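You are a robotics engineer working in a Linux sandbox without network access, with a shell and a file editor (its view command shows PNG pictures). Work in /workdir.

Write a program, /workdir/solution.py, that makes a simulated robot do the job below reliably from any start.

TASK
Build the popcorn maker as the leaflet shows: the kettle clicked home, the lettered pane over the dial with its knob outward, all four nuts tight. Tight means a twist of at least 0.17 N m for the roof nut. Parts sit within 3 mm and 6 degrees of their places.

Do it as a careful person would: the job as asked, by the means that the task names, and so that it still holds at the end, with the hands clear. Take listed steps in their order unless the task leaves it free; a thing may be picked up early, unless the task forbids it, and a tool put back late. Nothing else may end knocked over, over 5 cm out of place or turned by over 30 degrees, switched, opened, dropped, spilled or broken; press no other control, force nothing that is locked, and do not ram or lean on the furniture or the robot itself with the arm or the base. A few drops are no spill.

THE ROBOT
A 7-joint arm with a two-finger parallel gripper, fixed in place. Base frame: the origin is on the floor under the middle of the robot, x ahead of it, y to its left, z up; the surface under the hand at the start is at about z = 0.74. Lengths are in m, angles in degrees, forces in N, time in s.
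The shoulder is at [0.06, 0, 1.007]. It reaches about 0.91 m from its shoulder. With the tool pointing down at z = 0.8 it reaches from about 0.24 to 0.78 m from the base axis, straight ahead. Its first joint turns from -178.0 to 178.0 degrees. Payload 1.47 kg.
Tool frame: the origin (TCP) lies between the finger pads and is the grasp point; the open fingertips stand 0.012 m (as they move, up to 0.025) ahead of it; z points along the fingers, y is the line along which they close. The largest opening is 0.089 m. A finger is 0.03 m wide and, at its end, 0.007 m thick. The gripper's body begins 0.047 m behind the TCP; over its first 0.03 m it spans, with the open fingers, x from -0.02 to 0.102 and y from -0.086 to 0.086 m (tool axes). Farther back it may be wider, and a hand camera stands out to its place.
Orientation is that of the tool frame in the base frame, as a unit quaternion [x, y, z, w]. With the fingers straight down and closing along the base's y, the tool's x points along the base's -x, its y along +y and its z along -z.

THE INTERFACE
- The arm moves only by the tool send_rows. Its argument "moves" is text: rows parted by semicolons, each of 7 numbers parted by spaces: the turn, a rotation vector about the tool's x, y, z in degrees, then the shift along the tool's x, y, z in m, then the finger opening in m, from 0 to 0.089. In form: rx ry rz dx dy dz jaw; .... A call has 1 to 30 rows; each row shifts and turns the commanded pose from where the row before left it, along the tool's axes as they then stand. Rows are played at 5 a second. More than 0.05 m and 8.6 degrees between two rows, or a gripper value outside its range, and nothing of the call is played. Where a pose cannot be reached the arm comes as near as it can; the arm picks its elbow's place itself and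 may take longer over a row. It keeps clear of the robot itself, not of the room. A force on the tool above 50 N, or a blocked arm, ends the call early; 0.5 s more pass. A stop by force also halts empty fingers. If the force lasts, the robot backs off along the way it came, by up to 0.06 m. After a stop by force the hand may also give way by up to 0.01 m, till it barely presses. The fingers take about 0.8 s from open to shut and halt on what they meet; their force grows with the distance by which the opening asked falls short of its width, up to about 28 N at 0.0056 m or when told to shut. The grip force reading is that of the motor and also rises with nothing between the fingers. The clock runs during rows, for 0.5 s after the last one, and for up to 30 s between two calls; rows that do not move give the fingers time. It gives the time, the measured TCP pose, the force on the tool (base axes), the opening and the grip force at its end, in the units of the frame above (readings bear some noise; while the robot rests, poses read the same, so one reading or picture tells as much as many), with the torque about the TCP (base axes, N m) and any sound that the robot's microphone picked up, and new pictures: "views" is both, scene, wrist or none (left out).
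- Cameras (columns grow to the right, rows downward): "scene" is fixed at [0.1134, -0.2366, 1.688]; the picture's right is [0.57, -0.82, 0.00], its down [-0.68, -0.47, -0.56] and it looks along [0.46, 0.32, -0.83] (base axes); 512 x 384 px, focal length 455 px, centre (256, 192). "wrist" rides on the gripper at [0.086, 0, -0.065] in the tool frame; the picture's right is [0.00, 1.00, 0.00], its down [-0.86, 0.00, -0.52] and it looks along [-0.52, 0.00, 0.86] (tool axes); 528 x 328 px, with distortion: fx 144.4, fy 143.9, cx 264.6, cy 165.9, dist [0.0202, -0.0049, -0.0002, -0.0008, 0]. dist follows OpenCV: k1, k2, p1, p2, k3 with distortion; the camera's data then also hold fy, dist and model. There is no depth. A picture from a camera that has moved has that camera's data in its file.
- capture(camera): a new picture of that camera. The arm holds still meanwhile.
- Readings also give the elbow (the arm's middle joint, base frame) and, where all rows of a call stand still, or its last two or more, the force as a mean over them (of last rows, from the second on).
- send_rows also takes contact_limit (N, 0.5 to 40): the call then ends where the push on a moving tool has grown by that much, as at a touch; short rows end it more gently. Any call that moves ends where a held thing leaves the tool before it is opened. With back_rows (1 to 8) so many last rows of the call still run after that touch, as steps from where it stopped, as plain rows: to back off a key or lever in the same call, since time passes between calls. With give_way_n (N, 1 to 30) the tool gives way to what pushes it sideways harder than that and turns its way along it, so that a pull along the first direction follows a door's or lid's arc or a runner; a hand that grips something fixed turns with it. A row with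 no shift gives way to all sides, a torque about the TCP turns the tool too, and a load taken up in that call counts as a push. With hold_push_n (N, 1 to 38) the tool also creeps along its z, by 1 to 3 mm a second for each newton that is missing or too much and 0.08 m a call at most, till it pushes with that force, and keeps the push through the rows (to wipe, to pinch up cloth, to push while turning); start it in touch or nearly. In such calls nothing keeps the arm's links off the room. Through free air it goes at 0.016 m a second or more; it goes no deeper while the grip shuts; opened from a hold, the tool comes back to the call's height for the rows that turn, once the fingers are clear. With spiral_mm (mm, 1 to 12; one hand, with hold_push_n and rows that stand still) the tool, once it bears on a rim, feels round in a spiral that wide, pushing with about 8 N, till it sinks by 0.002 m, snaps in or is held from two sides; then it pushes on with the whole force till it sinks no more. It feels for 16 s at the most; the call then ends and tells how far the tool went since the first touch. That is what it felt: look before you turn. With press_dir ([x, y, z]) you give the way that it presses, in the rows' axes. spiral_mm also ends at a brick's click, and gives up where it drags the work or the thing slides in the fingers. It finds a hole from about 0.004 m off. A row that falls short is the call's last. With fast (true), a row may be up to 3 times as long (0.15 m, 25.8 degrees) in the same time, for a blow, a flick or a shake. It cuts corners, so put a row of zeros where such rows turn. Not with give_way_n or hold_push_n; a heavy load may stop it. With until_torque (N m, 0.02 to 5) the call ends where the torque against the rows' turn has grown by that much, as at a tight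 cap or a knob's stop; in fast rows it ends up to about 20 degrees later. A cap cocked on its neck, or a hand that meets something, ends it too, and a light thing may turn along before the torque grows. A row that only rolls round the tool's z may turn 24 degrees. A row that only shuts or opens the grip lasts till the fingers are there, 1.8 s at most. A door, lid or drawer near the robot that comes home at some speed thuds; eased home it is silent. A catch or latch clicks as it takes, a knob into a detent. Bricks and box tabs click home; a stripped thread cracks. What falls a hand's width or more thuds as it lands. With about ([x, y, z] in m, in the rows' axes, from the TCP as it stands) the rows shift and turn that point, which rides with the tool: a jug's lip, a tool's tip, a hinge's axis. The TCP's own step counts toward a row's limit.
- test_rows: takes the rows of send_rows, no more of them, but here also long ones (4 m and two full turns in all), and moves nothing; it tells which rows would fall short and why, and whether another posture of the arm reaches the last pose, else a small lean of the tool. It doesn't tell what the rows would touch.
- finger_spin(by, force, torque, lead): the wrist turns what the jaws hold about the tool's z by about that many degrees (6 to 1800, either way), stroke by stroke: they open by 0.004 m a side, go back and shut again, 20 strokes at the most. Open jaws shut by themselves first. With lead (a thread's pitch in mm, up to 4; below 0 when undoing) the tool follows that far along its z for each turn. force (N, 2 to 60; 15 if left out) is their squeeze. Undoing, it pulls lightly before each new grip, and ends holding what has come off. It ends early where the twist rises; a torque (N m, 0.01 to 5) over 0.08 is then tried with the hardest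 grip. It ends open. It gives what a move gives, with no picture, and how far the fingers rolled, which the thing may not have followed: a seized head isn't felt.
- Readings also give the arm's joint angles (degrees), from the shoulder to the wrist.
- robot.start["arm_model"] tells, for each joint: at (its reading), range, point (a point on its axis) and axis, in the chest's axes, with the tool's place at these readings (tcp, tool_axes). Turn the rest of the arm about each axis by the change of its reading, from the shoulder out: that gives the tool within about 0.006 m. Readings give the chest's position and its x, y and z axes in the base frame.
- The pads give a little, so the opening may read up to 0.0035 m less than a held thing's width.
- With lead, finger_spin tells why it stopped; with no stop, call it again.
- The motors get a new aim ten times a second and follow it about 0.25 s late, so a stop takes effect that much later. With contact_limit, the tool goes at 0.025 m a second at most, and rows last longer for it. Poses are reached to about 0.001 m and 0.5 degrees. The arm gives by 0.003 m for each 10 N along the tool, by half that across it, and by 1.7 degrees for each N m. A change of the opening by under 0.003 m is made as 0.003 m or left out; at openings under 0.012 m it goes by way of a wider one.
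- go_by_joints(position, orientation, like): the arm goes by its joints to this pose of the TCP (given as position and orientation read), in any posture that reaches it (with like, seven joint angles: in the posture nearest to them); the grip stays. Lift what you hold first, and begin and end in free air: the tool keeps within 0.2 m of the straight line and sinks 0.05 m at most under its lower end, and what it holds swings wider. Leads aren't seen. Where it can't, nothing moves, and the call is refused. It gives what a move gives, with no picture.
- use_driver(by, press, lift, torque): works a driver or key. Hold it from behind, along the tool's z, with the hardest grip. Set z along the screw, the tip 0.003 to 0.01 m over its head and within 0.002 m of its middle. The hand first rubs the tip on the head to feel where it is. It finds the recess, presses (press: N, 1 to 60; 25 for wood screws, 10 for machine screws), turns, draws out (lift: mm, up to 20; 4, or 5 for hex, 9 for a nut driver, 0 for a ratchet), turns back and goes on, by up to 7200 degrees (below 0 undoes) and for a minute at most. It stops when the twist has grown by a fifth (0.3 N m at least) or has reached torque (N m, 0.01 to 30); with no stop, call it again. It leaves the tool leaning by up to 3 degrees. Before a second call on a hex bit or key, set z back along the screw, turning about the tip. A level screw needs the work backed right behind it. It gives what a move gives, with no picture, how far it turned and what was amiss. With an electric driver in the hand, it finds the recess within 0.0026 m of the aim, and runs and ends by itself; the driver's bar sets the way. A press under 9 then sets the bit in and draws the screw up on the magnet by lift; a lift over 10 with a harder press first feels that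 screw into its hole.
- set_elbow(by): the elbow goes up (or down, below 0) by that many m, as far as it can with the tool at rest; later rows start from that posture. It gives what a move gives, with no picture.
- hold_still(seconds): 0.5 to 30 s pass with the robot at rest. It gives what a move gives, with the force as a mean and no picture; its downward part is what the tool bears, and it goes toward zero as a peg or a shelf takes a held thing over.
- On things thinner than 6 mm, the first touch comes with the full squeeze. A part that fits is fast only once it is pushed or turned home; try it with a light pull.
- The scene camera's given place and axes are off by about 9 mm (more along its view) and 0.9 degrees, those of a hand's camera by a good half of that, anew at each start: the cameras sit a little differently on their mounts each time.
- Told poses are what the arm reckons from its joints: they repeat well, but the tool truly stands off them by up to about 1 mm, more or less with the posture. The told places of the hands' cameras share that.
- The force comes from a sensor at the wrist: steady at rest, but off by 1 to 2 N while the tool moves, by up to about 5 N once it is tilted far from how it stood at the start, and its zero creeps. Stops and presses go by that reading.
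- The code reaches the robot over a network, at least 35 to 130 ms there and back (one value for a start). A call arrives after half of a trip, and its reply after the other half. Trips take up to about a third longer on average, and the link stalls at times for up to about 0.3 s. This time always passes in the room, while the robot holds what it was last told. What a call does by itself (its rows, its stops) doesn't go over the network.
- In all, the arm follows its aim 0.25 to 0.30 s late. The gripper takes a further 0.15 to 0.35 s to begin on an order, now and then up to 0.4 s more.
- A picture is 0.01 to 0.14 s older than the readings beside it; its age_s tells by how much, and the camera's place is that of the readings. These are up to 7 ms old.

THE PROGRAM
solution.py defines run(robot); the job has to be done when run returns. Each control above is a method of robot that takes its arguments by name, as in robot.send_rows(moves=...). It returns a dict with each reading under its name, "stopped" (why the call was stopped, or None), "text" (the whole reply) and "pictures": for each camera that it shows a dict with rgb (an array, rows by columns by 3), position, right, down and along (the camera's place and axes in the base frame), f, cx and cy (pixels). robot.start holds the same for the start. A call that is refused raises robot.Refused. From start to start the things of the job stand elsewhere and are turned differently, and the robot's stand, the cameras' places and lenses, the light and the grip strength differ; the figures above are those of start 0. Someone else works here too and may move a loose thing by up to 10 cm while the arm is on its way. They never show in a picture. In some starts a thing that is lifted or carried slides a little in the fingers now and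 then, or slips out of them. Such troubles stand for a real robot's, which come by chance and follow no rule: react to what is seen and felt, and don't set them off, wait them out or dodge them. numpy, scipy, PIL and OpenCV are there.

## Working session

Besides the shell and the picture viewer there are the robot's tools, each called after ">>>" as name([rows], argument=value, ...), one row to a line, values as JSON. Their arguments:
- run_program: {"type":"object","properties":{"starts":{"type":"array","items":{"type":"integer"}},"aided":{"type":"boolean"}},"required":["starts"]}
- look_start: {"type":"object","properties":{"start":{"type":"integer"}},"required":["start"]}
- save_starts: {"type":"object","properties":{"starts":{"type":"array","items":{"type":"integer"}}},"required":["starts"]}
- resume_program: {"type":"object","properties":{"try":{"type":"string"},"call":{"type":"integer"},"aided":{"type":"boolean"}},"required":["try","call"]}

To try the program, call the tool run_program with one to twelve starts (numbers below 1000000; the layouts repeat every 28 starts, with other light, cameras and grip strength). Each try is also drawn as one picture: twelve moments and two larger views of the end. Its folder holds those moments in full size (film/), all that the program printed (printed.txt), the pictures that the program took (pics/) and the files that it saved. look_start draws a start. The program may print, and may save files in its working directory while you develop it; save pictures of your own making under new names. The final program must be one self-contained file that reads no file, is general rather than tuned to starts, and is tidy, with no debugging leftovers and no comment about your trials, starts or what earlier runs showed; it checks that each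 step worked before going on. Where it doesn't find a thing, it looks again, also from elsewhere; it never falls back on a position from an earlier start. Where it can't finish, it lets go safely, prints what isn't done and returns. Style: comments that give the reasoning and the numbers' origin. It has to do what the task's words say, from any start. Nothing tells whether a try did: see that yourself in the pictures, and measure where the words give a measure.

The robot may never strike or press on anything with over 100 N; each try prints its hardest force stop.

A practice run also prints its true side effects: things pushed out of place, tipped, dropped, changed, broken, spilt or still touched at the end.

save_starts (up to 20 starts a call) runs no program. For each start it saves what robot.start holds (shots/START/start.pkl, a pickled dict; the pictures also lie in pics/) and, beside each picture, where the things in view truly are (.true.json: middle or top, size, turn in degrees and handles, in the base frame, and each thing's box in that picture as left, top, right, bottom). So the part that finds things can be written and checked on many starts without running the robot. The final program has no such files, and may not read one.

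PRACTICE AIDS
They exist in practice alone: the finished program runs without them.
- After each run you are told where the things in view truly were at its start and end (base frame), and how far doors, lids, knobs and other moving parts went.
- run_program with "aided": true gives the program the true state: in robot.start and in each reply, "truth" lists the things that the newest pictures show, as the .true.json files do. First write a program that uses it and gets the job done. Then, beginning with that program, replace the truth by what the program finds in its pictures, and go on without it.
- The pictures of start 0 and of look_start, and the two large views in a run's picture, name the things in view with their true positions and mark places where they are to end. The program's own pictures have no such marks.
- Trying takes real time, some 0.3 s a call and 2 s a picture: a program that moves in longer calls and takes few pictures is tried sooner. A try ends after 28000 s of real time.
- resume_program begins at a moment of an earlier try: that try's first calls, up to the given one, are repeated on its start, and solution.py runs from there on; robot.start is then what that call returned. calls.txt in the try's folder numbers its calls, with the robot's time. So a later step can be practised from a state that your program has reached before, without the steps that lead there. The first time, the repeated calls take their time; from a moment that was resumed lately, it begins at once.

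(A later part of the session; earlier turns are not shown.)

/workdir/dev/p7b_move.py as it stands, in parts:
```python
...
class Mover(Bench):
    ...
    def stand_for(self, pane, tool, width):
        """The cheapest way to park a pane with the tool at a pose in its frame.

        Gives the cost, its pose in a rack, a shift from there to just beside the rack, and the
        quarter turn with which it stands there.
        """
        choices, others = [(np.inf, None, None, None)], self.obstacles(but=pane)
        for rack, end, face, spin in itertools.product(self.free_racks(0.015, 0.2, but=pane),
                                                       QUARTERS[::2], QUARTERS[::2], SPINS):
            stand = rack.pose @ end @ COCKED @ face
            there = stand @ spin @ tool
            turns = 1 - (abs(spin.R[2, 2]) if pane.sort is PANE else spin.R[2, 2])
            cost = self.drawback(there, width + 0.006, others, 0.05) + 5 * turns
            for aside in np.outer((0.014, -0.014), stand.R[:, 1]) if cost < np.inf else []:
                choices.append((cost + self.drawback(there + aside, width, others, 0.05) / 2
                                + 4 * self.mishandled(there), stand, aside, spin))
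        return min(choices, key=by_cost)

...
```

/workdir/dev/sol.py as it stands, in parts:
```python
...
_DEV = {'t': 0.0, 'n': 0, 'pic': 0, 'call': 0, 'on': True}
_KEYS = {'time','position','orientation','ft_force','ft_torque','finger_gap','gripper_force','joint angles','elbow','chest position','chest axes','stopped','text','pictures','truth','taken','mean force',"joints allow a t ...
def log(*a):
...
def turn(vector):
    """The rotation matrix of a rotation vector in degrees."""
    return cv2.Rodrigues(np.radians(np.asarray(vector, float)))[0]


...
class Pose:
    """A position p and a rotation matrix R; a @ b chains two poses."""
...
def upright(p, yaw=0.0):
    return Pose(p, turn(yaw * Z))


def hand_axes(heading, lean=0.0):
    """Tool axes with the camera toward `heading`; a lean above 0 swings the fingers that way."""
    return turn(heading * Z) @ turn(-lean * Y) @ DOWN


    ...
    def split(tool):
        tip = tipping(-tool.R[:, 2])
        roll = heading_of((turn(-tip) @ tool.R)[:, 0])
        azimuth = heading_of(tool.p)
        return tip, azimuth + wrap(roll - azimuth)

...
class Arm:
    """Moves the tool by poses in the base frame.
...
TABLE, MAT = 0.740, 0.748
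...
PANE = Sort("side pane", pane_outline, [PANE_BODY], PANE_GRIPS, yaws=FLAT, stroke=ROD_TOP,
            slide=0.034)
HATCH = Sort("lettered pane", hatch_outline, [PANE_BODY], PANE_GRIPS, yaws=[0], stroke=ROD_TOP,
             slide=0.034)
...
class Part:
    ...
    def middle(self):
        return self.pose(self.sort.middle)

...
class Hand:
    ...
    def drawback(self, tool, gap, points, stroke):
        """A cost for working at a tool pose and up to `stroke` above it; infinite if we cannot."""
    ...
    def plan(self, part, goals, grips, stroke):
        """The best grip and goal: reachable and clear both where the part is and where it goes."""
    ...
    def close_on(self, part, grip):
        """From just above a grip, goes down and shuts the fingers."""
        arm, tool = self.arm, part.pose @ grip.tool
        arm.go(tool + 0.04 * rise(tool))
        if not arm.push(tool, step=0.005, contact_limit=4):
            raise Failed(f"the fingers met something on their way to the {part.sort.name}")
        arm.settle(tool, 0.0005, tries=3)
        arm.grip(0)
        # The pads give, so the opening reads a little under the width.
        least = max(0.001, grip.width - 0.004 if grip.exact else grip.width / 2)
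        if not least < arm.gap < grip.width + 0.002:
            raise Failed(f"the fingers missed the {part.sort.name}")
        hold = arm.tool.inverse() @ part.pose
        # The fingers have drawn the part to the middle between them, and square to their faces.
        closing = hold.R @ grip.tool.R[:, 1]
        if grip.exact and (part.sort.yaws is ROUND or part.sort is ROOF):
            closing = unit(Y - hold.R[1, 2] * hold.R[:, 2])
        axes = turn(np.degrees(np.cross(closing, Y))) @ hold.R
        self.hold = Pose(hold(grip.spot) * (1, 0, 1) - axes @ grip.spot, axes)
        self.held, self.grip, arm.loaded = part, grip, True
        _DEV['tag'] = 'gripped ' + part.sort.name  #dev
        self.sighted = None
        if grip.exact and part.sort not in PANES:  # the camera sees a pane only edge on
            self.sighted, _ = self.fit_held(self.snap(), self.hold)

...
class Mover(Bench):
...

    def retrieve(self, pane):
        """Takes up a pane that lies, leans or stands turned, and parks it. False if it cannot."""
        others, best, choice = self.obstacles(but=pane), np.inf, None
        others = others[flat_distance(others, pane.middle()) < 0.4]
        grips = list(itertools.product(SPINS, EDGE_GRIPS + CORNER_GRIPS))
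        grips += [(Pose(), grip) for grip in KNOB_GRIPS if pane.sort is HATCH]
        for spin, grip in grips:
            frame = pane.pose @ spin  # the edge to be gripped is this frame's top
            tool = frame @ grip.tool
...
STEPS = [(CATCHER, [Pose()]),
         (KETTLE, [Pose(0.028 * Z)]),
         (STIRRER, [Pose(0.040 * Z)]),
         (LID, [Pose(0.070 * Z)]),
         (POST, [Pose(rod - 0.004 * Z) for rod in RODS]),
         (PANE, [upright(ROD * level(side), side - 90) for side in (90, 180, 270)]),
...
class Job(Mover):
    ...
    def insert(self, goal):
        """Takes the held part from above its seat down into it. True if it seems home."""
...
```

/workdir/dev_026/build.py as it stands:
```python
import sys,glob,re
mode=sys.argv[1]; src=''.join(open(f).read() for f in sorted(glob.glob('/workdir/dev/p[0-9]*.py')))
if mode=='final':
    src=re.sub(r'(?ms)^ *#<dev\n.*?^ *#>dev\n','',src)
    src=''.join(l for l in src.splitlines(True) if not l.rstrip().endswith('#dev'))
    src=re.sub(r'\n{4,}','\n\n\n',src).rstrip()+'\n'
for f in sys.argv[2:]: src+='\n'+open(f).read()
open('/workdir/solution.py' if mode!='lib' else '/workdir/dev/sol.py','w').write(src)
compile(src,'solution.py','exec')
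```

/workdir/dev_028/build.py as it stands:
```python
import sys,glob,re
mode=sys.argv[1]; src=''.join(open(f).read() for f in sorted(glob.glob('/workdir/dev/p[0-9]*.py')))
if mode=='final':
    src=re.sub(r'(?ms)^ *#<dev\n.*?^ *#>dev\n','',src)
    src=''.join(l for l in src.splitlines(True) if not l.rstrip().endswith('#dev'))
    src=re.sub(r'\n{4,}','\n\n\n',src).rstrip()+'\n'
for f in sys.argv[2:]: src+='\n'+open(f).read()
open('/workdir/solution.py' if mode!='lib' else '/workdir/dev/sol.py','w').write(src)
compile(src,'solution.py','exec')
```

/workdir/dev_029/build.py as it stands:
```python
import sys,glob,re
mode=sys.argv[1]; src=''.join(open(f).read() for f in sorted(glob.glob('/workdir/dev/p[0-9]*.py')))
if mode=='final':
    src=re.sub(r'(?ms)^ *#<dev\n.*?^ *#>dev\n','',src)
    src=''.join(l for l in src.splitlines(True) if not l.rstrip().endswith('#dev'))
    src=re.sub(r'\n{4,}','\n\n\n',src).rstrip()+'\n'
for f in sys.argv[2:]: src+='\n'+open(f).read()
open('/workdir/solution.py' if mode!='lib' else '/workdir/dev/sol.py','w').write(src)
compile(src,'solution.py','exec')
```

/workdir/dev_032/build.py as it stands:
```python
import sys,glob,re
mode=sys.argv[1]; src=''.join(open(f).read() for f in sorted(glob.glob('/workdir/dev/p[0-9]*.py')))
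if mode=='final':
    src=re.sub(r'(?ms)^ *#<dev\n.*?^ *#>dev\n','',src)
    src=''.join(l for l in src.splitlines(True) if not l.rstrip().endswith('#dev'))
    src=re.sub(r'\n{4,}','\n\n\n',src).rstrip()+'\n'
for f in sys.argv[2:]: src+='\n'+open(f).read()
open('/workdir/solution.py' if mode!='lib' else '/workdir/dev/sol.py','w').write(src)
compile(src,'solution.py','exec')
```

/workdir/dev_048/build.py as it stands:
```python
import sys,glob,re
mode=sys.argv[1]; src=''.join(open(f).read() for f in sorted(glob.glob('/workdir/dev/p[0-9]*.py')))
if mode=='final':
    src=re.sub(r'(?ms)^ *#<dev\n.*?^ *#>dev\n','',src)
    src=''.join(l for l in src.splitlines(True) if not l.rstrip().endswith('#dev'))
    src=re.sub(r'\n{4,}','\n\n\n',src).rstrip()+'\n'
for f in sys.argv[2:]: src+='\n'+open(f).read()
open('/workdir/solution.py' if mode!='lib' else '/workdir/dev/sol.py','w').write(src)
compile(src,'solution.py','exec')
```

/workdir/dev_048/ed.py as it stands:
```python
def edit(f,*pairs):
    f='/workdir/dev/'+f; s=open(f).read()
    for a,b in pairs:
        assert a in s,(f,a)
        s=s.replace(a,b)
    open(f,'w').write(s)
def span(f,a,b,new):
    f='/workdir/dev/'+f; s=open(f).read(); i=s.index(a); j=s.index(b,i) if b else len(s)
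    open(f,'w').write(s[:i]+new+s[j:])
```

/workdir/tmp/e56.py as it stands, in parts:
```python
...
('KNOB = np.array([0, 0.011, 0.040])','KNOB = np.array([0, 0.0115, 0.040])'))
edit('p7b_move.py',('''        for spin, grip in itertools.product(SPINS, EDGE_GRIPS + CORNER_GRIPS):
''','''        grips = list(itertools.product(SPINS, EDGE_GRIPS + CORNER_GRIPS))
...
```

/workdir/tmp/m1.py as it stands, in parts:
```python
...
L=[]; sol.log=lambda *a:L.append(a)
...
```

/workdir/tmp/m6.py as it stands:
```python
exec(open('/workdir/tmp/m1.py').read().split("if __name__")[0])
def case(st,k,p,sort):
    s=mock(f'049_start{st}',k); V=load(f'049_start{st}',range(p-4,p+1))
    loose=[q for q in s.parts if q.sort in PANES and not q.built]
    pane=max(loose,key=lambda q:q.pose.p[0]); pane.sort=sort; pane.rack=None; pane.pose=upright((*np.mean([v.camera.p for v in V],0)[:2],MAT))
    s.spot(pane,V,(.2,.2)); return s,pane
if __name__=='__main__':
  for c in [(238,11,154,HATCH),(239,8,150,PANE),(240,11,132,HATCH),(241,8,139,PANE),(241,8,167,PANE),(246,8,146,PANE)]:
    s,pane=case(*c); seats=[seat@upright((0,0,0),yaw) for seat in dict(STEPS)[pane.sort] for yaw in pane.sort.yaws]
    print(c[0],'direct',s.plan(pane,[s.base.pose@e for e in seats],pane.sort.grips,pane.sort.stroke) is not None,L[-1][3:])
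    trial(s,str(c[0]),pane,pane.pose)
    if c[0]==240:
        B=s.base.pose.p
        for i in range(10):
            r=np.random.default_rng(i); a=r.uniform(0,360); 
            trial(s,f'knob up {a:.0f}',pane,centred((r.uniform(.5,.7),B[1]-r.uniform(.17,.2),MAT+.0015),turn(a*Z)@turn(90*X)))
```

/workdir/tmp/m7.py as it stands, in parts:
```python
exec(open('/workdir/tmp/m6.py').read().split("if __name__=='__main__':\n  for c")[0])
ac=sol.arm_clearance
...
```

```bash
cd /workdir && python3 dev/build.py lib && cat > tmp/m8.py <<'EOF'
exec(open('/workdir/tmp/m6.py').read().split("if __name__=='__main__':\n  for c")[0])
class Fake:
    class Refused(Exception): pass
    def __init__(r): r.pose=Pose((.5,0,1.0),hand_axes(0)); r.gap=.089; r.job=None; r.start=r.reply(None); r.width=None
    def reply(r,st): return {'position':r.pose.p.copy(),'orientation':Rotation.from_matrix(r.pose.R).as_quat(),'finger_gap':r.gap,'ft_force':[0,0,0],'stopped':st,'time':0,'text':'','joint angles':[0]*7,'gripper_force':0}
    def go_by_joints(r,position,orientation,like): r.pose=Pose(position,Rotation.from_quat(orientation).as_matrix()); return r.reply(None)
    def send_rows(r,moves,**o):
        for row in moves.split(';'):
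            v=np.array(row.split(),float); new=r.pose@Pose(v[3:6],turn(v[:3])); r.gap=max(v[6],r.width)
            j=r.job
            if j.held and 'contact_limit' in o and new.p[2]<r.pose.p[2] and (new@j.hold)(j.held.sort.body)[:,2].min()<MAT: return r.reply('touch')
            r.pose=new
        return r.reply(None)
for c in [(240,11,132,HATCH),(246,8,146,PANE),(239,8,150,PANE)]:
    s,pane=case(*c); r=Fake(); r.job=s; r.width=.013 if c[0]==240 else .003; s.arm=Arm(r); s.floor.roof=None
    for n in('pick','scoop','alight'): delattr(s,n)
    L.clear(); print(s.retrieve(pane),pane.pose,pane.middle()); print([l for l in L if l[0] in('park','  hangs','  entered','retrieve')])
    seats=[seat@upright((0,0,0),yaw) for seat in dict(STEPS)[pane.sort] for yaw in pane.sort.yaws]
    print('direct',s.plan(pane,[s.base.pose@e for e in seats],pane.sort.grips,pane.sort.stroke) is not None,L[-1][3:])
EOF
python3 tmp/m8.py 2>&1 | cut -c1-600
```

```text
True <0.7287 -0.2696 0.7687 yaw 90.2 tilt 20.0> [ 0.7286 -0.2492  0.8246]
[('retrieve', np.float64(5.76), ('pick', <0.4979 0.1917 0.7822 yaw 74.8 tilt 145.8>, array([0.    , 0.0115, 0.04  ]), ())), ('park', <0.7287 -0.2695 0.7680 yaw 90.2 tilt 20.0>, <0.6967 -0.2582 0.8104 yaw -30.9 tilt 121.3>), ('  hangs', np.float64(1.5)), ('  entered', array([-0., -0., -0.]))]
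direct True (np.float64(2.44), (<0.7286 -0.2318 0.8725 yaw 90.2 tilt 160.0>, <0.5625 0.0839 0.9085 yaw 90.1 tilt 180.0>))
True <0.7250 -0.3201 0.7685 yaw -91.0 tilt 20.0> [ 0.7253 -0.2998  0.8244]
[('retrieve', np.float64(4.71), ('pick', <0.6481 -0.0337 0.8696 yaw -6.6 tilt 163.9>, array([0.   , 0.   , 0.119]), ())), ('park', <0.7250 -0.3201 0.7680 yaw -91.0 tilt 20.0>, <0.7257 -0.2779 0.8841 yaw -91.0 tilt 160.0>), ('  hangs', np.float64(1.3)), ('  entered', array([ 0., -0.,  0.]))]
direct True (np.float64(2.66), (<0.7257 -0.2804 0.8713 yaw -91.0 tilt 148.0>, <0.6259 -0.0271 0.9083 yaw -0.3 tilt 168.0>))
True <0.7272 -0.3200 0.7689 yaw -90.2 tilt 20.0> [ 0.7273 -0.2997  0.8248]
[('retrieve', np.float64(3.13), ('pick', <0.6462 -0.1977 0.8855 yaw -74.5 tilt 172.9>, array([-0.03 ,  0.   ,  0.119]), ())), ('park', <0.7272 -0.3200 0.7680 yaw -90.2 tilt 20.0>, <0.7275 -0.2495 0.8738 yaw -90.2 tilt 160.0>), ('  hangs', np.float64(0.0)), ('  entered', array([ 0., -0.,  0.]))]
direct True (np.float64(2.64), (<0.7274 -0.2803 0.8718 yaw -90.2 tilt 148.0>, <0.6251 -0.0269 0.9083 yaw 0.0 tilt 168.0>))
```

```bash
cd /workdir && python3 - <<'EOF'
import sys; sys.path.insert(0,'dev')
from ed import *
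edit('p7b_move.py',('''            cost = self.drawback(there, width + 0.006, others, 0.05) + 5 * turns
''','''            cost = self.drawback(there, width + 0.006, others, 0.05) + 5 * turns + stand.p[0]
'''))
EOF
python3 dev/build.py dev dev/stage5.py; cp -r dev dev_050
```

```text
(no output)
```

>>> run_program(starts=[248,249,250,251,252,253,254,255,256,257,258,259], aided=true)

```text
start 248: the program ran to its end; ended at 1556 s after 880 calls; force stops 0; side effects: none; picture: runs/050_start248/film.png
truly, at the start (base frame, m): popcorn maker base middle [0.664, 0.14, 0.839], turned -90.0 degrees; popcorn catcher middle [0.678, 0.31, 0.76], turned -90.0 degrees; kernel stirrer middle [0.376, -0.106, 0.756], turned -111.0 degrees; kettle lid middle [0.589, -0.06, 0.759], turned -8.0 degrees; corner post middle [0.523, 0.525, 0.81], turned -90.0 degrees; corner post middle [0.523, 0.455, 0.81], turned -90.0 degrees; corner post middle [0.523, 0.385, 0.81], turned -90.0 degrees; corner post middle [0.523, 0.315, 0.81], turned -90.0 degrees; side pane middle [0.726, -0.18, 0.807], turned -90.0 degrees; side pane middle [0.661, -0.18, 0.807], turned -90.0 degrees; side pane middle [0.596, -0.18, 0.807], turned -90.0 degrees; hatch pane middle [0.525, -0.18, 0.807], turned -90.0 degrees; popcorn maker roof middle [0.668, 0.475, 0.767], turned -90.0 degrees; popping kettle middle [0.684, -0.074, 0.772], turned -97.0 degrees; roof nut middle [0.422, 0.097, 0.749], turned -119.0 degrees; roof nut middle [0.381, 0.207, 0.749], turned -5.0 degrees
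truly, at the end (base frame, m): popcorn maker base middle [0.625, 0.131, 0.839], turned -90.0 degrees; popcorn catcher middle [0.629, 0.132, 0.81], turned -180.0 degrees; kettle lid middle [0.629, 0.132, 0.88], turned -67.0 degrees; corner post middle [0.694, 0.066, 0.856], turned -180.0 degrees; corner post middle [0.563, 0.196, 0.856], turned -90.0 degrees; corner post middle [0.564, 0.067, 0.856], turned -92.0 degrees; corner post middle [0.694, 0.197, 0.856], turned -89.0 degrees; side pane middle [0.629, 0.066, 0.857], turned 0.0 degrees; side pane middle [0.694, 0.132, 0.857], turned -90.0 degrees; side pane middle [0.63, 0.196, 0.857], turned 0.0 degrees; hatch pane middle [0.527, -0.205, 0.818], turned -90.0 degrees; popcorn maker roof middle [0.668, 0.475, 0.767], turned -90.0 degrees; popping kettle middle [0.629, 0.131, 0.85], turned 7.0 degrees; roof nut middle [0.422, 0.097, 0.749], turned -119.0 degrees; roof nut middle [0.381, 0.207, 0.749], turned -5.0 degrees; roof nut middle [0.402, 0.273, 0.749], turned 82.0 degrees
Mishap: the pictures of the base do not agree.
Mishap: staged drop.
Mishap: staged drop.
Mishap: no lettered pane was found.
GAVE UP

start 249: the program ran to its end; ended at 1346 s after 719 calls; force stops 0; side effects: none; picture: runs/050_start249/film.png
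truly, at the start (base frame, m): popcorn maker base middle [0.662, 0.022, 0.839], turned 90.0 degrees; popcorn catcher middle [0.624, 0.216, 0.76], turned -8.0 degrees; kernel stirrer middle [0.474, 0.09, 0.762], turned 166.0 degrees; kettle lid middle [0.581, -0.14, 0.759], turned 3.0 degrees; corner post middle [0.523, 0.425, 0.81], turned -90.0 degrees; corner post middle [0.523, 0.355, 0.81], turned -90.0 degrees; corner post middle [0.523, 0.285, 0.81], turned -90.0 degrees; corner post middle [0.523, 0.215, 0.81], turned -90.0 degrees; side pane middle [0.726, -0.28, 0.807], turned -90.0 degrees; side pane middle [0.661, -0.28, 0.807], turned -90.0 degrees; side pane middle [0.596, -0.28, 0.807], turned -90.0 degrees; hatch pane middle [0.525, -0.28, 0.807], turned -90.0 degrees; popcorn maker roof middle [0.663, 0.444, 0.767], turned 163.0 degrees; popping kettle middle [0.722, -0.177, 0.772], turned 5.0 degrees; roof nut middle [0.319, 0.25, 0.749], turned 178.0 degrees; roof nut middle [0.376, -0.044, 0.749], turned 52.0 degrees
truly, at the end (base frame, m): popcorn maker base middle [0.628, 0.019, 0.839], turned 90.0 degrees; popcorn catcher middle [0.624, 0.019, 0.81], turned 0.0 degrees; kettle lid middle [0.625, 0.019, 0.88], turned 17.0 degrees; corner post middle [0.559, 0.085, 0.856], turned -90.0 degrees; corner post middle [0.559, -0.046, 0.856], turned -90.0 degrees; corner post middle [0.689, -0.046, 0.856], turned -90.0 degrees; corner post middle [0.69, 0.084, 0.856], turned -90.0 degrees; side pane middle [0.481, -0.148, 0.758], turned -121.0 degrees; side pane middle [0.624, -0.046, 0.857], turned 0.0 degrees; side pane middle [0.625, 0.084, 0.857], turned -1.0 degrees; hatch pane middle [0.522, -0.28, 0.807], turned -90.0 degrees; popcorn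 maker roof middle [0.663, 0.444, 0.767], turned 163.0 degrees; popping kettle middle [0.624, 0.019, 0.85], turned -71.0 degrees; roof nut middle [0.319, 0.25, 0.749], turned 178.0 degrees; roof nut middle [0.376, -0.044, 0.749], turned 52.0 degrees; roof nut middle [0.406, -0.184, 0.749], turned -136.0 degrees
Mishap: staged drop.
Mishap: a part slipped out of the fingers.
Mishap: the fingers came down on something.
Mishap: staged drop.
GAVE UP

start 250: the program ran to its end; ended at 834 s after 497 calls; force stops 0; side effects: none; picture: runs/050_start250/film.png
truly, at the start (base frame, m): popcorn maker base middle [0.665, 0.049, 0.839], turned -173.0 degrees; popcorn catcher middle [0.728, 0.26, 0.76], turned -90.0 degrees; kernel stirrer middle [0.481, 0.069, 0.756], turned -2.0 degrees; kettle lid middle [0.655, -0.114, 0.759], turned 152.0 degrees; corner post middle [0.573, 0.475, 0.81], turned -90.0 degrees; corner post middle [0.573, 0.405, 0.81], turned -90.0 degrees; corner post middle [0.573, 0.335, 0.81], turned -90.0 degrees; corner post middle [0.573, 0.265, 0.81], turned -90.0 degrees; side pane middle [0.776, -0.23, 0.807], turned -90.0 degrees; side pane middle [0.711, -0.23, 0.807], turned -90.0 degrees; side pane middle [0.646, -0.23, 0.807], turned -90.0 degrees; hatch pane middle [0.575, -0.23, 0.807], turned -90.0 degrees; popcorn maker roof middle [0.718, 0.425, 0.767], turned -90.0 degrees; popping kettle middle [0.76, -0.105, 0.772], turned 139.0 degrees; roof nut middle [0.466, -0.004, 0.749], turned 153.0 degrees; roof nut middle [0.567, 0.181, 0.757], turned 98.0 degrees
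truly, at the end (base frame, m): popcorn maker base middle [0.629, 0.045, 0.839], turned -172.0 degrees; popcorn catcher middle [0.629, 0.04, 0.81], turned -172.0 degrees; kettle lid middle [0.63, 0.041, 0.88], turned -156.0 degrees; corner post middle [0.556, 0.095, 0.856], turned -82.0 degrees; corner post middle [0.574, -0.033, 0.856], turned -82.0 degrees; corner post middle [0.703, -0.015, 0.856], turned -81.0 degrees; corner post middle [0.685, 0.114, 0.856], turned -82.0 degrees; side pane middle [0.72, -0.219, 0.806], turned -90.0 degrees; side pane middle [0.709, -0.23, 0.807], turned -90.0 degrees; side pane middle [0.639, -0.024, 0.857], turned 8.0 degrees; hatch pane middle [0.573, -0.23, 0.807], turned -90.0 degrees; popcorn maker roof middle [0.718, 0.425, 0.767], turned -90.0 degrees; popping kettle middle [0.63, 0.041, 0.85], turned -168.0 degrees; roof nut middle [0.466, -0.004, 0.749], turned 153.0 degrees; roof nut middle [0.461, 0.411, 0.749], turned 113.0 degrees; roof nut middle [0.42, -0.33, 0.752], turned -8.0 degrees
Mishap: staged drop.
GAVE UP

start 251: the program ran to its end; ended at 833 s after 469 calls; force stops 0; side effects: none; picture: runs/050_start251/film.png
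truly, at the start (base frame, m): popcorn maker base middle [0.664, 0.04, 0.839], turned -90.0 degrees; popcorn catcher middle [0.678, 0.21, 0.76], turned -90.0 degrees; kernel stirrer middle [0.503, 0.151, 0.764], turned -128.0 degrees; kettle lid middle [0.618, -0.125, 0.759], turned -90.0 degrees; corner post middle [0.523, 0.425, 0.81], turned -90.0 degrees; corner post middle [0.523, 0.355, 0.81], turned -90.0 degrees; corner post middle [0.523, 0.285, 0.81], turned -90.0 degrees; corner post middle [0.523, 0.215, 0.81], turned -90.0 degrees; side pane middle [0.726, -0.28, 0.807], turned -90.0 degrees; side pane middle [0.661, -0.28, 0.807], turned -90.0 degrees; side pane middle [0.596, -0.28, 0.807], turned -90.0 degrees; hatch pane middle [0.525, -0.28, 0.807], turned -90.0 degrees; popcorn maker roof middle [0.668, 0.375, 0.767], turned -90.0 degrees; popping kettle middle [0.756, -0.162, 0.772], turned 37.0 degrees; roof nut middle [0.432, -0.032, 0.749], turned 137.0 degrees; roof nut middle [0.437, 0.203, 0.749], turned 150.0 degrees
truly, at the end (base frame, m): popcorn maker base middle [0.624, 0.038, 0.839], turned -90.0 degrees; popcorn catcher middle [0.629, 0.038, 0.81], turned -90.0 degrees; corner post middle [0.563, 0.103, 0.856], turned -90.0 degrees; corner post middle [0.564, -0.027, 0.856], turned -87.0 degrees; corner post middle [0.694, -0.026, 0.856], turned -92.0 degrees; corner post middle [0.693, 0.104, 0.856], turned -91.0 degrees; side pane middle [0.63, -0.026, 0.857], turned 0.0 degrees; side pane middle [0.628, 0.104, 0.857], turned 1.0 degrees; side pane middle [0.766, -0.077, 0.749], turned -98.0 degrees; hatch pane middle [0.522, -0.28, 0.807], turned -90.0 degrees; popcorn maker roof middle [0.668, 0.375, 0.767], turned -90.0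 degrees; popping kettle middle [0.628, 0.038, 0.85], turned 81.0 degrees; roof nut middle [0.525, -0.188, 0.757], turned -105.0 degrees; roof nut middle [0.38, 0.289, 0.752], turned -173.0 degrees; popcorn maker board middle [0.623, 0.04, 0.756], turned -90.0 degrees
Mishap: staged drop.
GAVE UP

start 252: the program ran to its end; ended at 1303 s after 760 calls; force stops 0; side effects: none; picture: runs/050_start252/film.png
truly, at the start (base frame, m): popcorn maker base middle [0.664, 0.09, 0.839], turned -90.0 degrees; popcorn catcher middle [0.64, 0.287, 0.76], turned -75.0 degrees; kernel stirrer middle [0.466, -0.258, 0.756], turned 106.0 degrees; kettle lid middle [0.569, -0.099, 0.759], turned 148.0 degrees; corner post middle [0.523, 0.475, 0.81], turned -90.0 degrees; corner post middle [0.523, 0.405, 0.81], turned -90.0 degrees; corner post middle [0.523, 0.335, 0.81], turned -90.0 degrees; corner post middle [0.523, 0.265, 0.81], turned -90.0 degrees; side pane middle [0.726, -0.23, 0.807], turned -90.0 degrees; side pane middle [0.661, -0.23, 0.807], turned -90.0 degrees; side pane middle [0.596, -0.23, 0.807], turned -90.0 degrees; hatch pane middle [0.525, -0.23, 0.807], turned -90.0 degrees; popcorn maker roof middle [0.645, 0.481, 0.767], turned -6.0 degrees; popping kettle middle [0.719, -0.095, 0.772], turned -147.0 degrees; roof nut middle [0.414, 0.098, 0.749], turned -110.0 degrees; roof nut middle [0.464, 0.008, 0.749], turned -177.0 degrees
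truly, at the end (base frame, m): popcorn maker base middle [0.624, 0.085, 0.839], turned -90.0 degrees; popcorn catcher middle [0.629, 0.085, 0.81], turned -90.0 degrees; kettle lid middle [0.628, 0.085, 0.88], turned -167.0 degrees; corner post middle [0.563, 0.15, 0.856], turned -179.0 degrees; corner post middle [0.563, 0.02, 0.856], turned -88.0 degrees; corner post middle [0.694, 0.02, 0.856], turned -92.0 degrees; corner post middle [0.694, 0.15, 0.856], turned -90.0 degrees; side pane middle [0.629, 0.021, 0.857], turned 0.0 degrees; side pane middle [0.629, 0.15, 0.857], turned 0.0 degrees; side pane middle [0.618, -0.005, 0.804], turned 95.0 degrees; hatch pane middle [0.523, -0.23, 0.807], turned -90.0 degrees; popcorn maker roof middle [0.645, 0.481, 0.767], turned -6.0 degrees; popping kettle middle [0.628, 0.085, 0.85], turned -117.0 degrees; roof nut middle [0.414, 0.098, 0.749], turned -110.0 degrees; roof nut middle [0.464, 0.008, 0.749], turned -177.0 degrees; roof nut middle [0.419, 0.39, 0.749], turned -150.0 degrees
Mishap: staged drop.
Mishap: no side pane was found.
GAVE UP

start 253: the program ran to its end; ended at 388 s after 187 calls; force stops 0; side effects: none; picture: runs/050_start253/film.png
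truly, at the start (base frame, m): popcorn maker base middle [0.66, -0.051, 0.839], turned 95.0 degrees; popcorn catcher middle [0.678, 0.11, 0.76], turned -90.0 degrees; kernel stirrer middle [0.487, -0.239, 0.764], turned 150.0 degrees; kettle lid middle [0.607, -0.269, 0.759], turned -61.0 degrees; corner post middle [0.523, 0.325, 0.81], turned -90.0 degrees; corner post middle [0.523, 0.255, 0.81], turned -90.0 degrees; corner post middle [0.523, 0.185, 0.81], turned -90.0 degrees; corner post middle [0.523, 0.115, 0.81], turned -90.0 degrees; side pane middle [0.726, -0.38, 0.807], turned -90.0 degrees; side pane middle [0.661, -0.38, 0.807], turned -90.0 degrees; side pane middle [0.596, -0.38, 0.807], turned -90.0 degrees; hatch pane middle [0.525, -0.38, 0.807], turned -90.0 degrees; popcorn maker roof middle [0.649, 0.344, 0.767], turned 97.0 degrees; popping kettle middle [0.73, -0.269, 0.772], turned 31.0 degrees; roof nut middle [0.477, 0.385, 0.749], turned -71.0 degrees; roof nut middle [0.414, 0.032, 0.749], turned -113.0 degrees
truly, at the end (base frame, m): popcorn maker base middle [0.62, -0.05, 0.839], turned 95.0 degrees; popcorn catcher middle [0.616, -0.05, 0.81], turned -85.0 degrees; kernel stirrer middle [0.487, -0.239, 0.764], turned 150.0 degrees; kettle lid middle [0.607, -0.269, 0.759], turned -61.0 degrees; corner post middle [0.523, 0.325, 0.81], turned -90.0 degrees; corner post middle [0.523, 0.255, 0.81], turned -90.0 degrees; corner post middle [0.523, 0.185, 0.81], turned -90.0 degrees; corner post middle [0.523, 0.115, 0.81], turned -90.0 degrees; side pane middle [0.726, -0.38, 0.807], turned -90.0 degrees; side pane middle [0.661, -0.38, 0.807], turned -90.0 degrees; side pane middle [0.596, -0.38, 0.807], turned -90.0 degrees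; hatch pane middle [0.524, -0.38, 0.807], turned -90.0 degrees; popcorn maker roof middle [0.649, 0.344, 0.767], turned 97.0 degrees; popping kettle middle [0.679, -0.276, 0.776], turned -41.0 degrees; roof nut middle [0.477, 0.385, 0.749], turned -71.0 degrees; roof nut middle [0.414, 0.032, 0.749], turned -113.0 degrees
Mishap: a part slipped out of the fingers.
Mishap: no kettle was found.
GAVE UP

start 254: the program ran to its end; ended at 934 s after 501 calls; force stops 0; side effects: none; picture: runs/050_start254/film.png
truly, at the start (base frame, m): popcorn maker base middle [0.664, -0.06, 0.839], turned -90.0 degrees; popcorn catcher middle [0.635, 0.104, 0.76], turned -76.0 degrees; kernel stirrer middle [0.414, -0.145, 0.756], turned -92.0 degrees; kettle lid middle [0.56, -0.243, 0.759], turned 16.0 degrees; corner post middle [0.523, 0.325, 0.81], turned -90.0 degrees; corner post middle [0.523, 0.255, 0.81], turned -90.0 degrees; corner post middle [0.523, 0.185, 0.81], turned -90.0 degrees; corner post middle [0.523, 0.115, 0.81], turned -90.0 degrees; side pane middle [0.726, -0.38, 0.807], turned -90.0 degrees; side pane middle [0.661, -0.38, 0.807], turned -90.0 degrees; side pane middle [0.596, -0.38, 0.807], turned -90.0 degrees; hatch pane middle [0.525, -0.38, 0.807], turned -90.0 degrees; popcorn maker roof middle [0.663, 0.31, 0.767], turned -103.0 degrees; popping kettle middle [0.728, -0.213, 0.772], turned 158.0 degrees; roof nut middle [0.468, -0.16, 0.749], turned -46.0 degrees; roof nut middle [0.405, -0.07, 0.749], turned -68.0 degrees
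truly, at the end (base frame, m): popcorn maker base middle [0.623, -0.056, 0.839], turned -90.0 degrees; popcorn catcher middle [0.627, -0.056, 0.81], turned -89.0 degrees; kettle lid middle [0.627, -0.056, 0.88], turned 60.0 degrees; corner post middle [0.562, 0.009, 0.856], turned -91.0 degrees; corner post middle [0.562, -0.12, 0.856], turned -90.0 degrees; corner post middle [0.692, -0.12, 0.856], turned -89.0 degrees; corner post middle [0.692, 0.009, 0.856], turned -90.0 degrees; side pane middle [0.718, -0.219, 0.749], turned -3.0 degrees; side pane middle [0.627, 0.009, 0.857], turned 0.0 degrees; side pane middle [0.548, -0.378, 0.804], turned -90.0 degrees; hatch pane middle [0.522, -0.38, 0.807], turned -90.0 degrees; popcorn maker roof middle [0.663, 0.31, 0.767], turned -103.0 degrees; popping kettle middle [0.627, -0.056, 0.85], turned 173.0 degrees; roof nut middle [0.468, -0.16, 0.749], turned -46.0 degrees; roof nut middle [0.405, -0.07, 0.749], turned -68.0 degrees; roof nut middle [0.464, 0.189, 0.753], turned 96.0 degrees
Mishap: staged drop.
Mishap: staged drop.
GAVE UP

start 255: the program ran to its end; ended at 999 s after 574 calls; force stops 0; side effects: none; picture: runs/050_start255/film.png
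truly, at the start (base frame, m): popcorn maker base middle [0.664, 0.04, 0.839], turned -90.0 degrees; popcorn catcher middle [0.707, 0.206, 0.76], turned 171.0 degrees; kernel stirrer middle [0.511, 0.062, 0.764], turned 162.0 degrees; kettle lid middle [0.61, -0.173, 0.759], turned 2.0 degrees; corner post middle [0.523, 0.425, 0.81], turned -90.0 degrees; corner post middle [0.523, 0.355, 0.81], turned -90.0 degrees; corner post middle [0.523, 0.285, 0.81], turned -90.0 degrees; corner post middle [0.523, 0.215, 0.81], turned -90.0 degrees; side pane middle [0.726, -0.28, 0.807], turned -90.0 degrees; side pane middle [0.661, -0.28, 0.807], turned -90.0 degrees; side pane middle [0.596, -0.28, 0.807], turned -90.0 degrees; hatch pane middle [0.525, -0.28, 0.807], turned -90.0 degrees; popcorn maker roof middle [0.668, 0.403, 0.767], turned -74.0 degrees; popping kettle middle [0.755, -0.15, 0.772], turned 25.0 degrees; roof nut middle [0.463, -0.079, 0.752], turned 90.0 degrees; roof nut middle [0.36, 0.238, 0.749], turned -148.0 degrees
truly, at the end (base frame, m): popcorn maker base middle [0.624, 0.038, 0.839], turned -90.0 degrees; popcorn catcher middle [0.628, 0.038, 0.81], turned 90.0 degrees; kettle lid middle [0.628, 0.038, 0.88], turned 62.0 degrees; corner post middle [0.563, 0.103, 0.856], turned -90.0 degrees; corner post middle [0.563, -0.027, 0.856], turned -90.0 degrees; corner post middle [0.693, -0.027, 0.856], turned -90.0 degrees; corner post middle [0.693, 0.102, 0.856], turned -90.0 degrees; side pane middle [0.629, -0.028, 0.857], turned 0.0 degrees; side pane middle [0.628, 0.102, 0.857], turned 0.0 degrees; side pane middle [0.596, -0.258, 0.765], turned -90.0 degrees; hatch pane middle [0.523, -0.28, 0.807], turned -90.0 degrees; popcorn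 maker roof middle [0.668, 0.403, 0.767], turned -74.0 degrees; popping kettle middle [0.628, 0.038, 0.85], turned 10.0 degrees; roof nut middle [0.42, -0.37, 0.752], turned -12.0 degrees; roof nut middle [0.36, 0.238, 0.749], turned -148.0 degrees; roof nut middle [0.419, 0.01, 0.749], turned -161.0 degrees
Mishap: staged drop.
Mishap: the fingers missed the side pane.
GAVE UP

start 256: the program ran to its end; ended at 1129 s after 634 calls; force stops 0; side effects: none; picture: runs/050_start256/film.png
truly, at the start (base frame, m): popcorn maker base middle [0.664, 0.04, 0.839], turned -90.0 degrees; popcorn catcher middle [0.678, 0.21, 0.76], turned -90.0 degrees; kernel stirrer middle [0.429, 0.034, 0.756], turned 175.0 degrees; kettle lid middle [0.544, -0.129, 0.761], turned -162.0 degrees; corner post middle [0.523, 0.425, 0.81], turned -90.0 degrees; corner post middle [0.523, 0.355, 0.81], turned -90.0 degrees; corner post middle [0.523, 0.285, 0.81], turned -90.0 degrees; corner post middle [0.523, 0.215, 0.81], turned -90.0 degrees; side pane middle [0.731, -0.28, 0.807], turned -90.0 degrees; side pane middle [0.666, -0.28, 0.807], turned -90.0 degrees; side pane middle [0.601, -0.28, 0.807], turned -90.0 degrees; hatch pane middle [0.525, -0.28, 0.807], turned -90.0 degrees; popcorn maker roof middle [0.668, 0.375, 0.767], turned -90.0 degrees; popping kettle middle [0.747, -0.101, 0.772], turned -70.0 degrees; roof nut middle [0.428, -0.071, 0.749], turned 23.0 degrees; roof nut middle [0.431, 0.204, 0.749], turned 88.0 degrees
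truly, at the end (base frame, m): popcorn maker base middle [0.624, 0.04, 0.839], turned -89.0 degrees; popcorn catcher middle [0.628, 0.04, 0.81], turned -89.0 degrees; kettle lid middle [0.628, 0.04, 0.88], turned -132.0 degrees; corner post middle [0.562, 0.104, 0.856], turned -89.0 degrees; corner post middle [0.564, -0.026, 0.856], turned -87.0 degrees; corner post middle [0.694, -0.024, 0.856], turned -90.0 degrees; corner post middle [0.692, 0.105, 0.856], turned -89.0 degrees; side pane middle [0.386, -0.259, 0.741], turned -153.0 degrees; side pane middle [0.63, -0.024, 0.857], turned 1.0 degrees; side pane middle [0.619, -0.073, 0.801], turned 22.0 degrees; hatch pane middle [0.523, -0.28, 0.807], turned -90.0 degrees; popcorn maker roof middle [0.668, 0.375, 0.767], turned -90.0 degrees; popping kettle middle [0.628, 0.04, 0.85], turned -54.0 degrees; roof nut middle [0.428, -0.071, 0.749], turned 23.0 degrees; roof nut middle [0.431, 0.204, 0.749], turned 88.0 degrees; roof nut middle [0.42, -0.35, 0.749], turned 37.0 degrees
Mishap: staged drop.
Mishap: staged drop.
GAVE UP

start 257: the program ran to its end; ended at 832 s after 486 calls; force stops 0; side effects: none; picture: runs/050_start257/film.png
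truly, at the start (base frame, m): popcorn maker base middle [0.644, 0.042, 0.839], turned -90.0 degrees; popcorn catcher middle [0.591, 0.199, 0.76], turned -99.0 degrees; kernel stirrer middle [0.408, 0.131, 0.756], turned -65.0 degrees; kettle lid middle [0.544, -0.093, 0.759], turned 76.0 degrees; corner post middle [0.501, 0.426, 0.81], turned -90.0 degrees; corner post middle [0.501, 0.356, 0.81], turned -90.0 degrees; corner post middle [0.502, 0.286, 0.81], turned -90.0 degrees; corner post middle [0.502, 0.216, 0.81], turned -90.0 degrees; side pane middle [0.707, -0.278, 0.807], turned -90.0 degrees; side pane middle [0.642, -0.278, 0.807], turned -90.0 degrees; side pane middle [0.577, -0.278, 0.807], turned -90.0 degrees; hatch pane middle [0.505, -0.279, 0.807], turned -90.0 degrees; popcorn maker roof middle [0.646, 0.377, 0.767], turned -90.0 degrees; popping kettle middle [0.757, -0.133, 0.769], turned 14.0 degrees; roof nut middle [0.504, 0.036, 0.757], turned -13.0 degrees; roof nut middle [0.468, -0.066, 0.757], turned -75.0 degrees
truly, at the end (base frame, m): popcorn maker base middle [0.618, 0.04, 0.839], turned -90.0 degrees; popcorn catcher middle [0.622, 0.04, 0.81], turned -90.0 degrees; kettle lid middle [0.623, 0.04, 0.88], turned 153.0 degrees; corner post middle [0.556, 0.105, 0.856], turned -90.0 degrees; corner post middle [0.557, -0.026, 0.856], turned -91.0 degrees; corner post middle [0.688, -0.025, 0.856], turned -89.0 degrees; corner post middle [0.687, 0.106, 0.856], turned -89.0 degrees; side pane middle [0.623, -0.026, 0.857], turned 1.0 degrees; side pane middle [0.622, 0.105, 0.857], turned 0.0 degrees; side pane middle [0.648, -0.115, 0.749], turned 3.0 degrees; hatch pane middle [0.503, -0.279, 0.807], turned -90.0 degrees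; popcorn maker roof middle [0.646, 0.377, 0.767], turned -90.0 degrees; popping kettle middle [0.622, 0.04, 0.85], turned 28.0 degrees; roof nut middle [0.4, 0.33, 0.749], turned 32.0 degrees; roof nut middle [0.468, -0.066, 0.757], turned -75.0 degrees; roof nut middle [0.417, -0.164, 0.749], turned -7.0 degrees
Mishap: staged drop.
GAVE UP

start 258: the program ran to its end; ended at 1571 s after 885 calls; force stops 0; side effects: none; picture: runs/050_start258/film.png
truly, at the start (base frame, m): popcorn maker base middle [0.664, -0.06, 0.839], turned -90.0 degrees; popcorn catcher middle [0.71, 0.114, 0.76], turned -176.0 degrees; kernel stirrer middle [0.337, -0.147, 0.756], turned -79.0 degrees; kettle lid middle [0.567, -0.259, 0.759], turned -101.0 degrees; corner post middle [0.523, 0.325, 0.81], turned -90.0 degrees; corner post middle [0.523, 0.255, 0.81], turned -90.0 degrees; corner post middle [0.523, 0.185, 0.81], turned -90.0 degrees; corner post middle [0.523, 0.115, 0.81], turned -90.0 degrees; side pane middle [0.726, -0.38, 0.807], turned -90.0 degrees; side pane middle [0.661, -0.38, 0.807], turned -90.0 degrees; side pane middle [0.596, -0.38, 0.807], turned -90.0 degrees; hatch pane middle [0.525, -0.38, 0.807], turned -90.0 degrees; popcorn maker roof middle [0.668, 0.275, 0.767], turned -90.0 degrees; popping kettle middle [0.701, -0.186, 0.772], turned 84.0 degrees; roof nut middle [0.459, -0.026, 0.753], turned -93.0 degrees; roof nut middle [0.464, -0.169, 0.752], turned -87.0 degrees
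truly, at the end (base frame, m): popcorn maker base middle [0.623, -0.059, 0.839], turned -90.0 degrees; popcorn catcher middle [0.628, -0.059, 0.81], turned 89.0 degrees; kettle lid middle [0.627, -0.059, 0.88], turned -131.0 degrees; corner post middle [0.563, 0.006, 0.856], turned -91.0 degrees; corner post middle [0.562, -0.123, 0.856], turned -90.0 degrees; corner post middle [0.692, -0.124, 0.856], turned -87.0 degrees; corner post middle [0.693, 0.005, 0.856], turned -88.0 degrees; side pane middle [0.627, 0.005, 0.857], turned 0.0 degrees; side pane middle [0.627, -0.124, 0.857], turned -1.0 degrees; side pane middle [0.692, -0.059, 0.857], turned -91.0 degrees; hatch pane middle [0.533, -0.354, 0.818], turned -91.0 degrees; popcorn maker roof middle [0.668, 0.275, 0.767], turned -90.0 degrees; popping kettle middle [0.627, -0.059, 0.85], turned 129.0 degrees; roof nut middle [0.38, -0.31, 0.752], turned 170.0 degrees; roof nut middle [0.42, -0.411, 0.752], turned 166.0 degrees; roof nut middle [0.421, 0.331, 0.749], turned 64.0 degrees
Mishap: staged drop.
Mishap: no lettered pane was found.
Mishap: the fingers missed the lettered pane.
GAVE UP

start 259: the program ran to its end; ended at 1124 s after 600 calls; force stops 0; side effects: none; picture: runs/050_start259/film.png
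truly, at the start (base frame, m): popcorn maker base middle [0.593, 0.11, 0.839], turned -96.0 degrees; popcorn catcher middle [0.68, 0.348, 0.76], turned 22.0 degrees; kernel stirrer middle [0.465, -0.055, 0.76], turned -167.0 degrees; kettle lid middle [0.761, 0.078, 0.759], turned 137.0 degrees; corner post middle [0.523, 0.525, 0.81], turned -90.0 degrees; corner post middle [0.523, 0.455, 0.81], turned -90.0 degrees; corner post middle [0.523, 0.385, 0.81], turned -90.0 degrees; corner post middle [0.523, 0.315, 0.81], turned -90.0 degrees; side pane middle [0.726, -0.18, 0.807], turned -90.0 degrees; side pane middle [0.661, -0.18, 0.807], turned -90.0 degrees; side pane middle [0.596, -0.18, 0.807], turned -90.0 degrees; hatch pane middle [0.525, -0.18, 0.807], turned -90.0 degrees; popcorn maker roof middle [0.639, 0.522, 0.767], turned 173.0 degrees; popping kettle middle [0.678, -0.047, 0.772], turned -122.0 degrees; roof nut middle [0.532, 0.256, 0.757], turned -117.0 degrees; roof nut middle [0.398, 0.258, 0.749], turned -89.0 degrees
truly, at the end (base frame, m): popcorn maker base middle [0.593, 0.11, 0.839], turned -96.0 degrees; popcorn catcher middle [0.598, 0.11, 0.81], turned -97.0 degrees; kettle lid middle [0.597, 0.109, 0.88], turned -169.0 degrees; corner post middle [0.655, 0.038, 0.856], turned -96.0 degrees; corner post middle [0.539, 0.181, 0.856], turned -96.0 degrees; corner post middle [0.525, 0.052, 0.856], turned -97.0 degrees; corner post middle [0.668, 0.168, 0.856], turned -96.0 degrees; side pane middle [0.591, 0.044, 0.857], turned -6.0 degrees; side pane middle [0.628, -0.169, 0.81], turned -90.0 degrees; side pane middle [0.594, -0.18, 0.807], turned -90.0 degrees; hatch pane middle [0.523, -0.18, 0.807], turned -90.0 degrees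; popcorn maker roof middle [0.639, 0.522, 0.767], turned 173.0 degrees; popping kettle middle [0.597, 0.109, 0.85], turned -177.0 degrees; roof nut middle [0.419, 0.369, 0.749], turned -147.0 degrees; roof nut middle [0.398, 0.258, 0.749], turned -89.0 degrees; roof nut middle [0.379, 0.19, 0.749], turned 66.0 degrees
Mishap: a part slipped out of the fingers.
Mishap: staged drop.
GAVE UP
```

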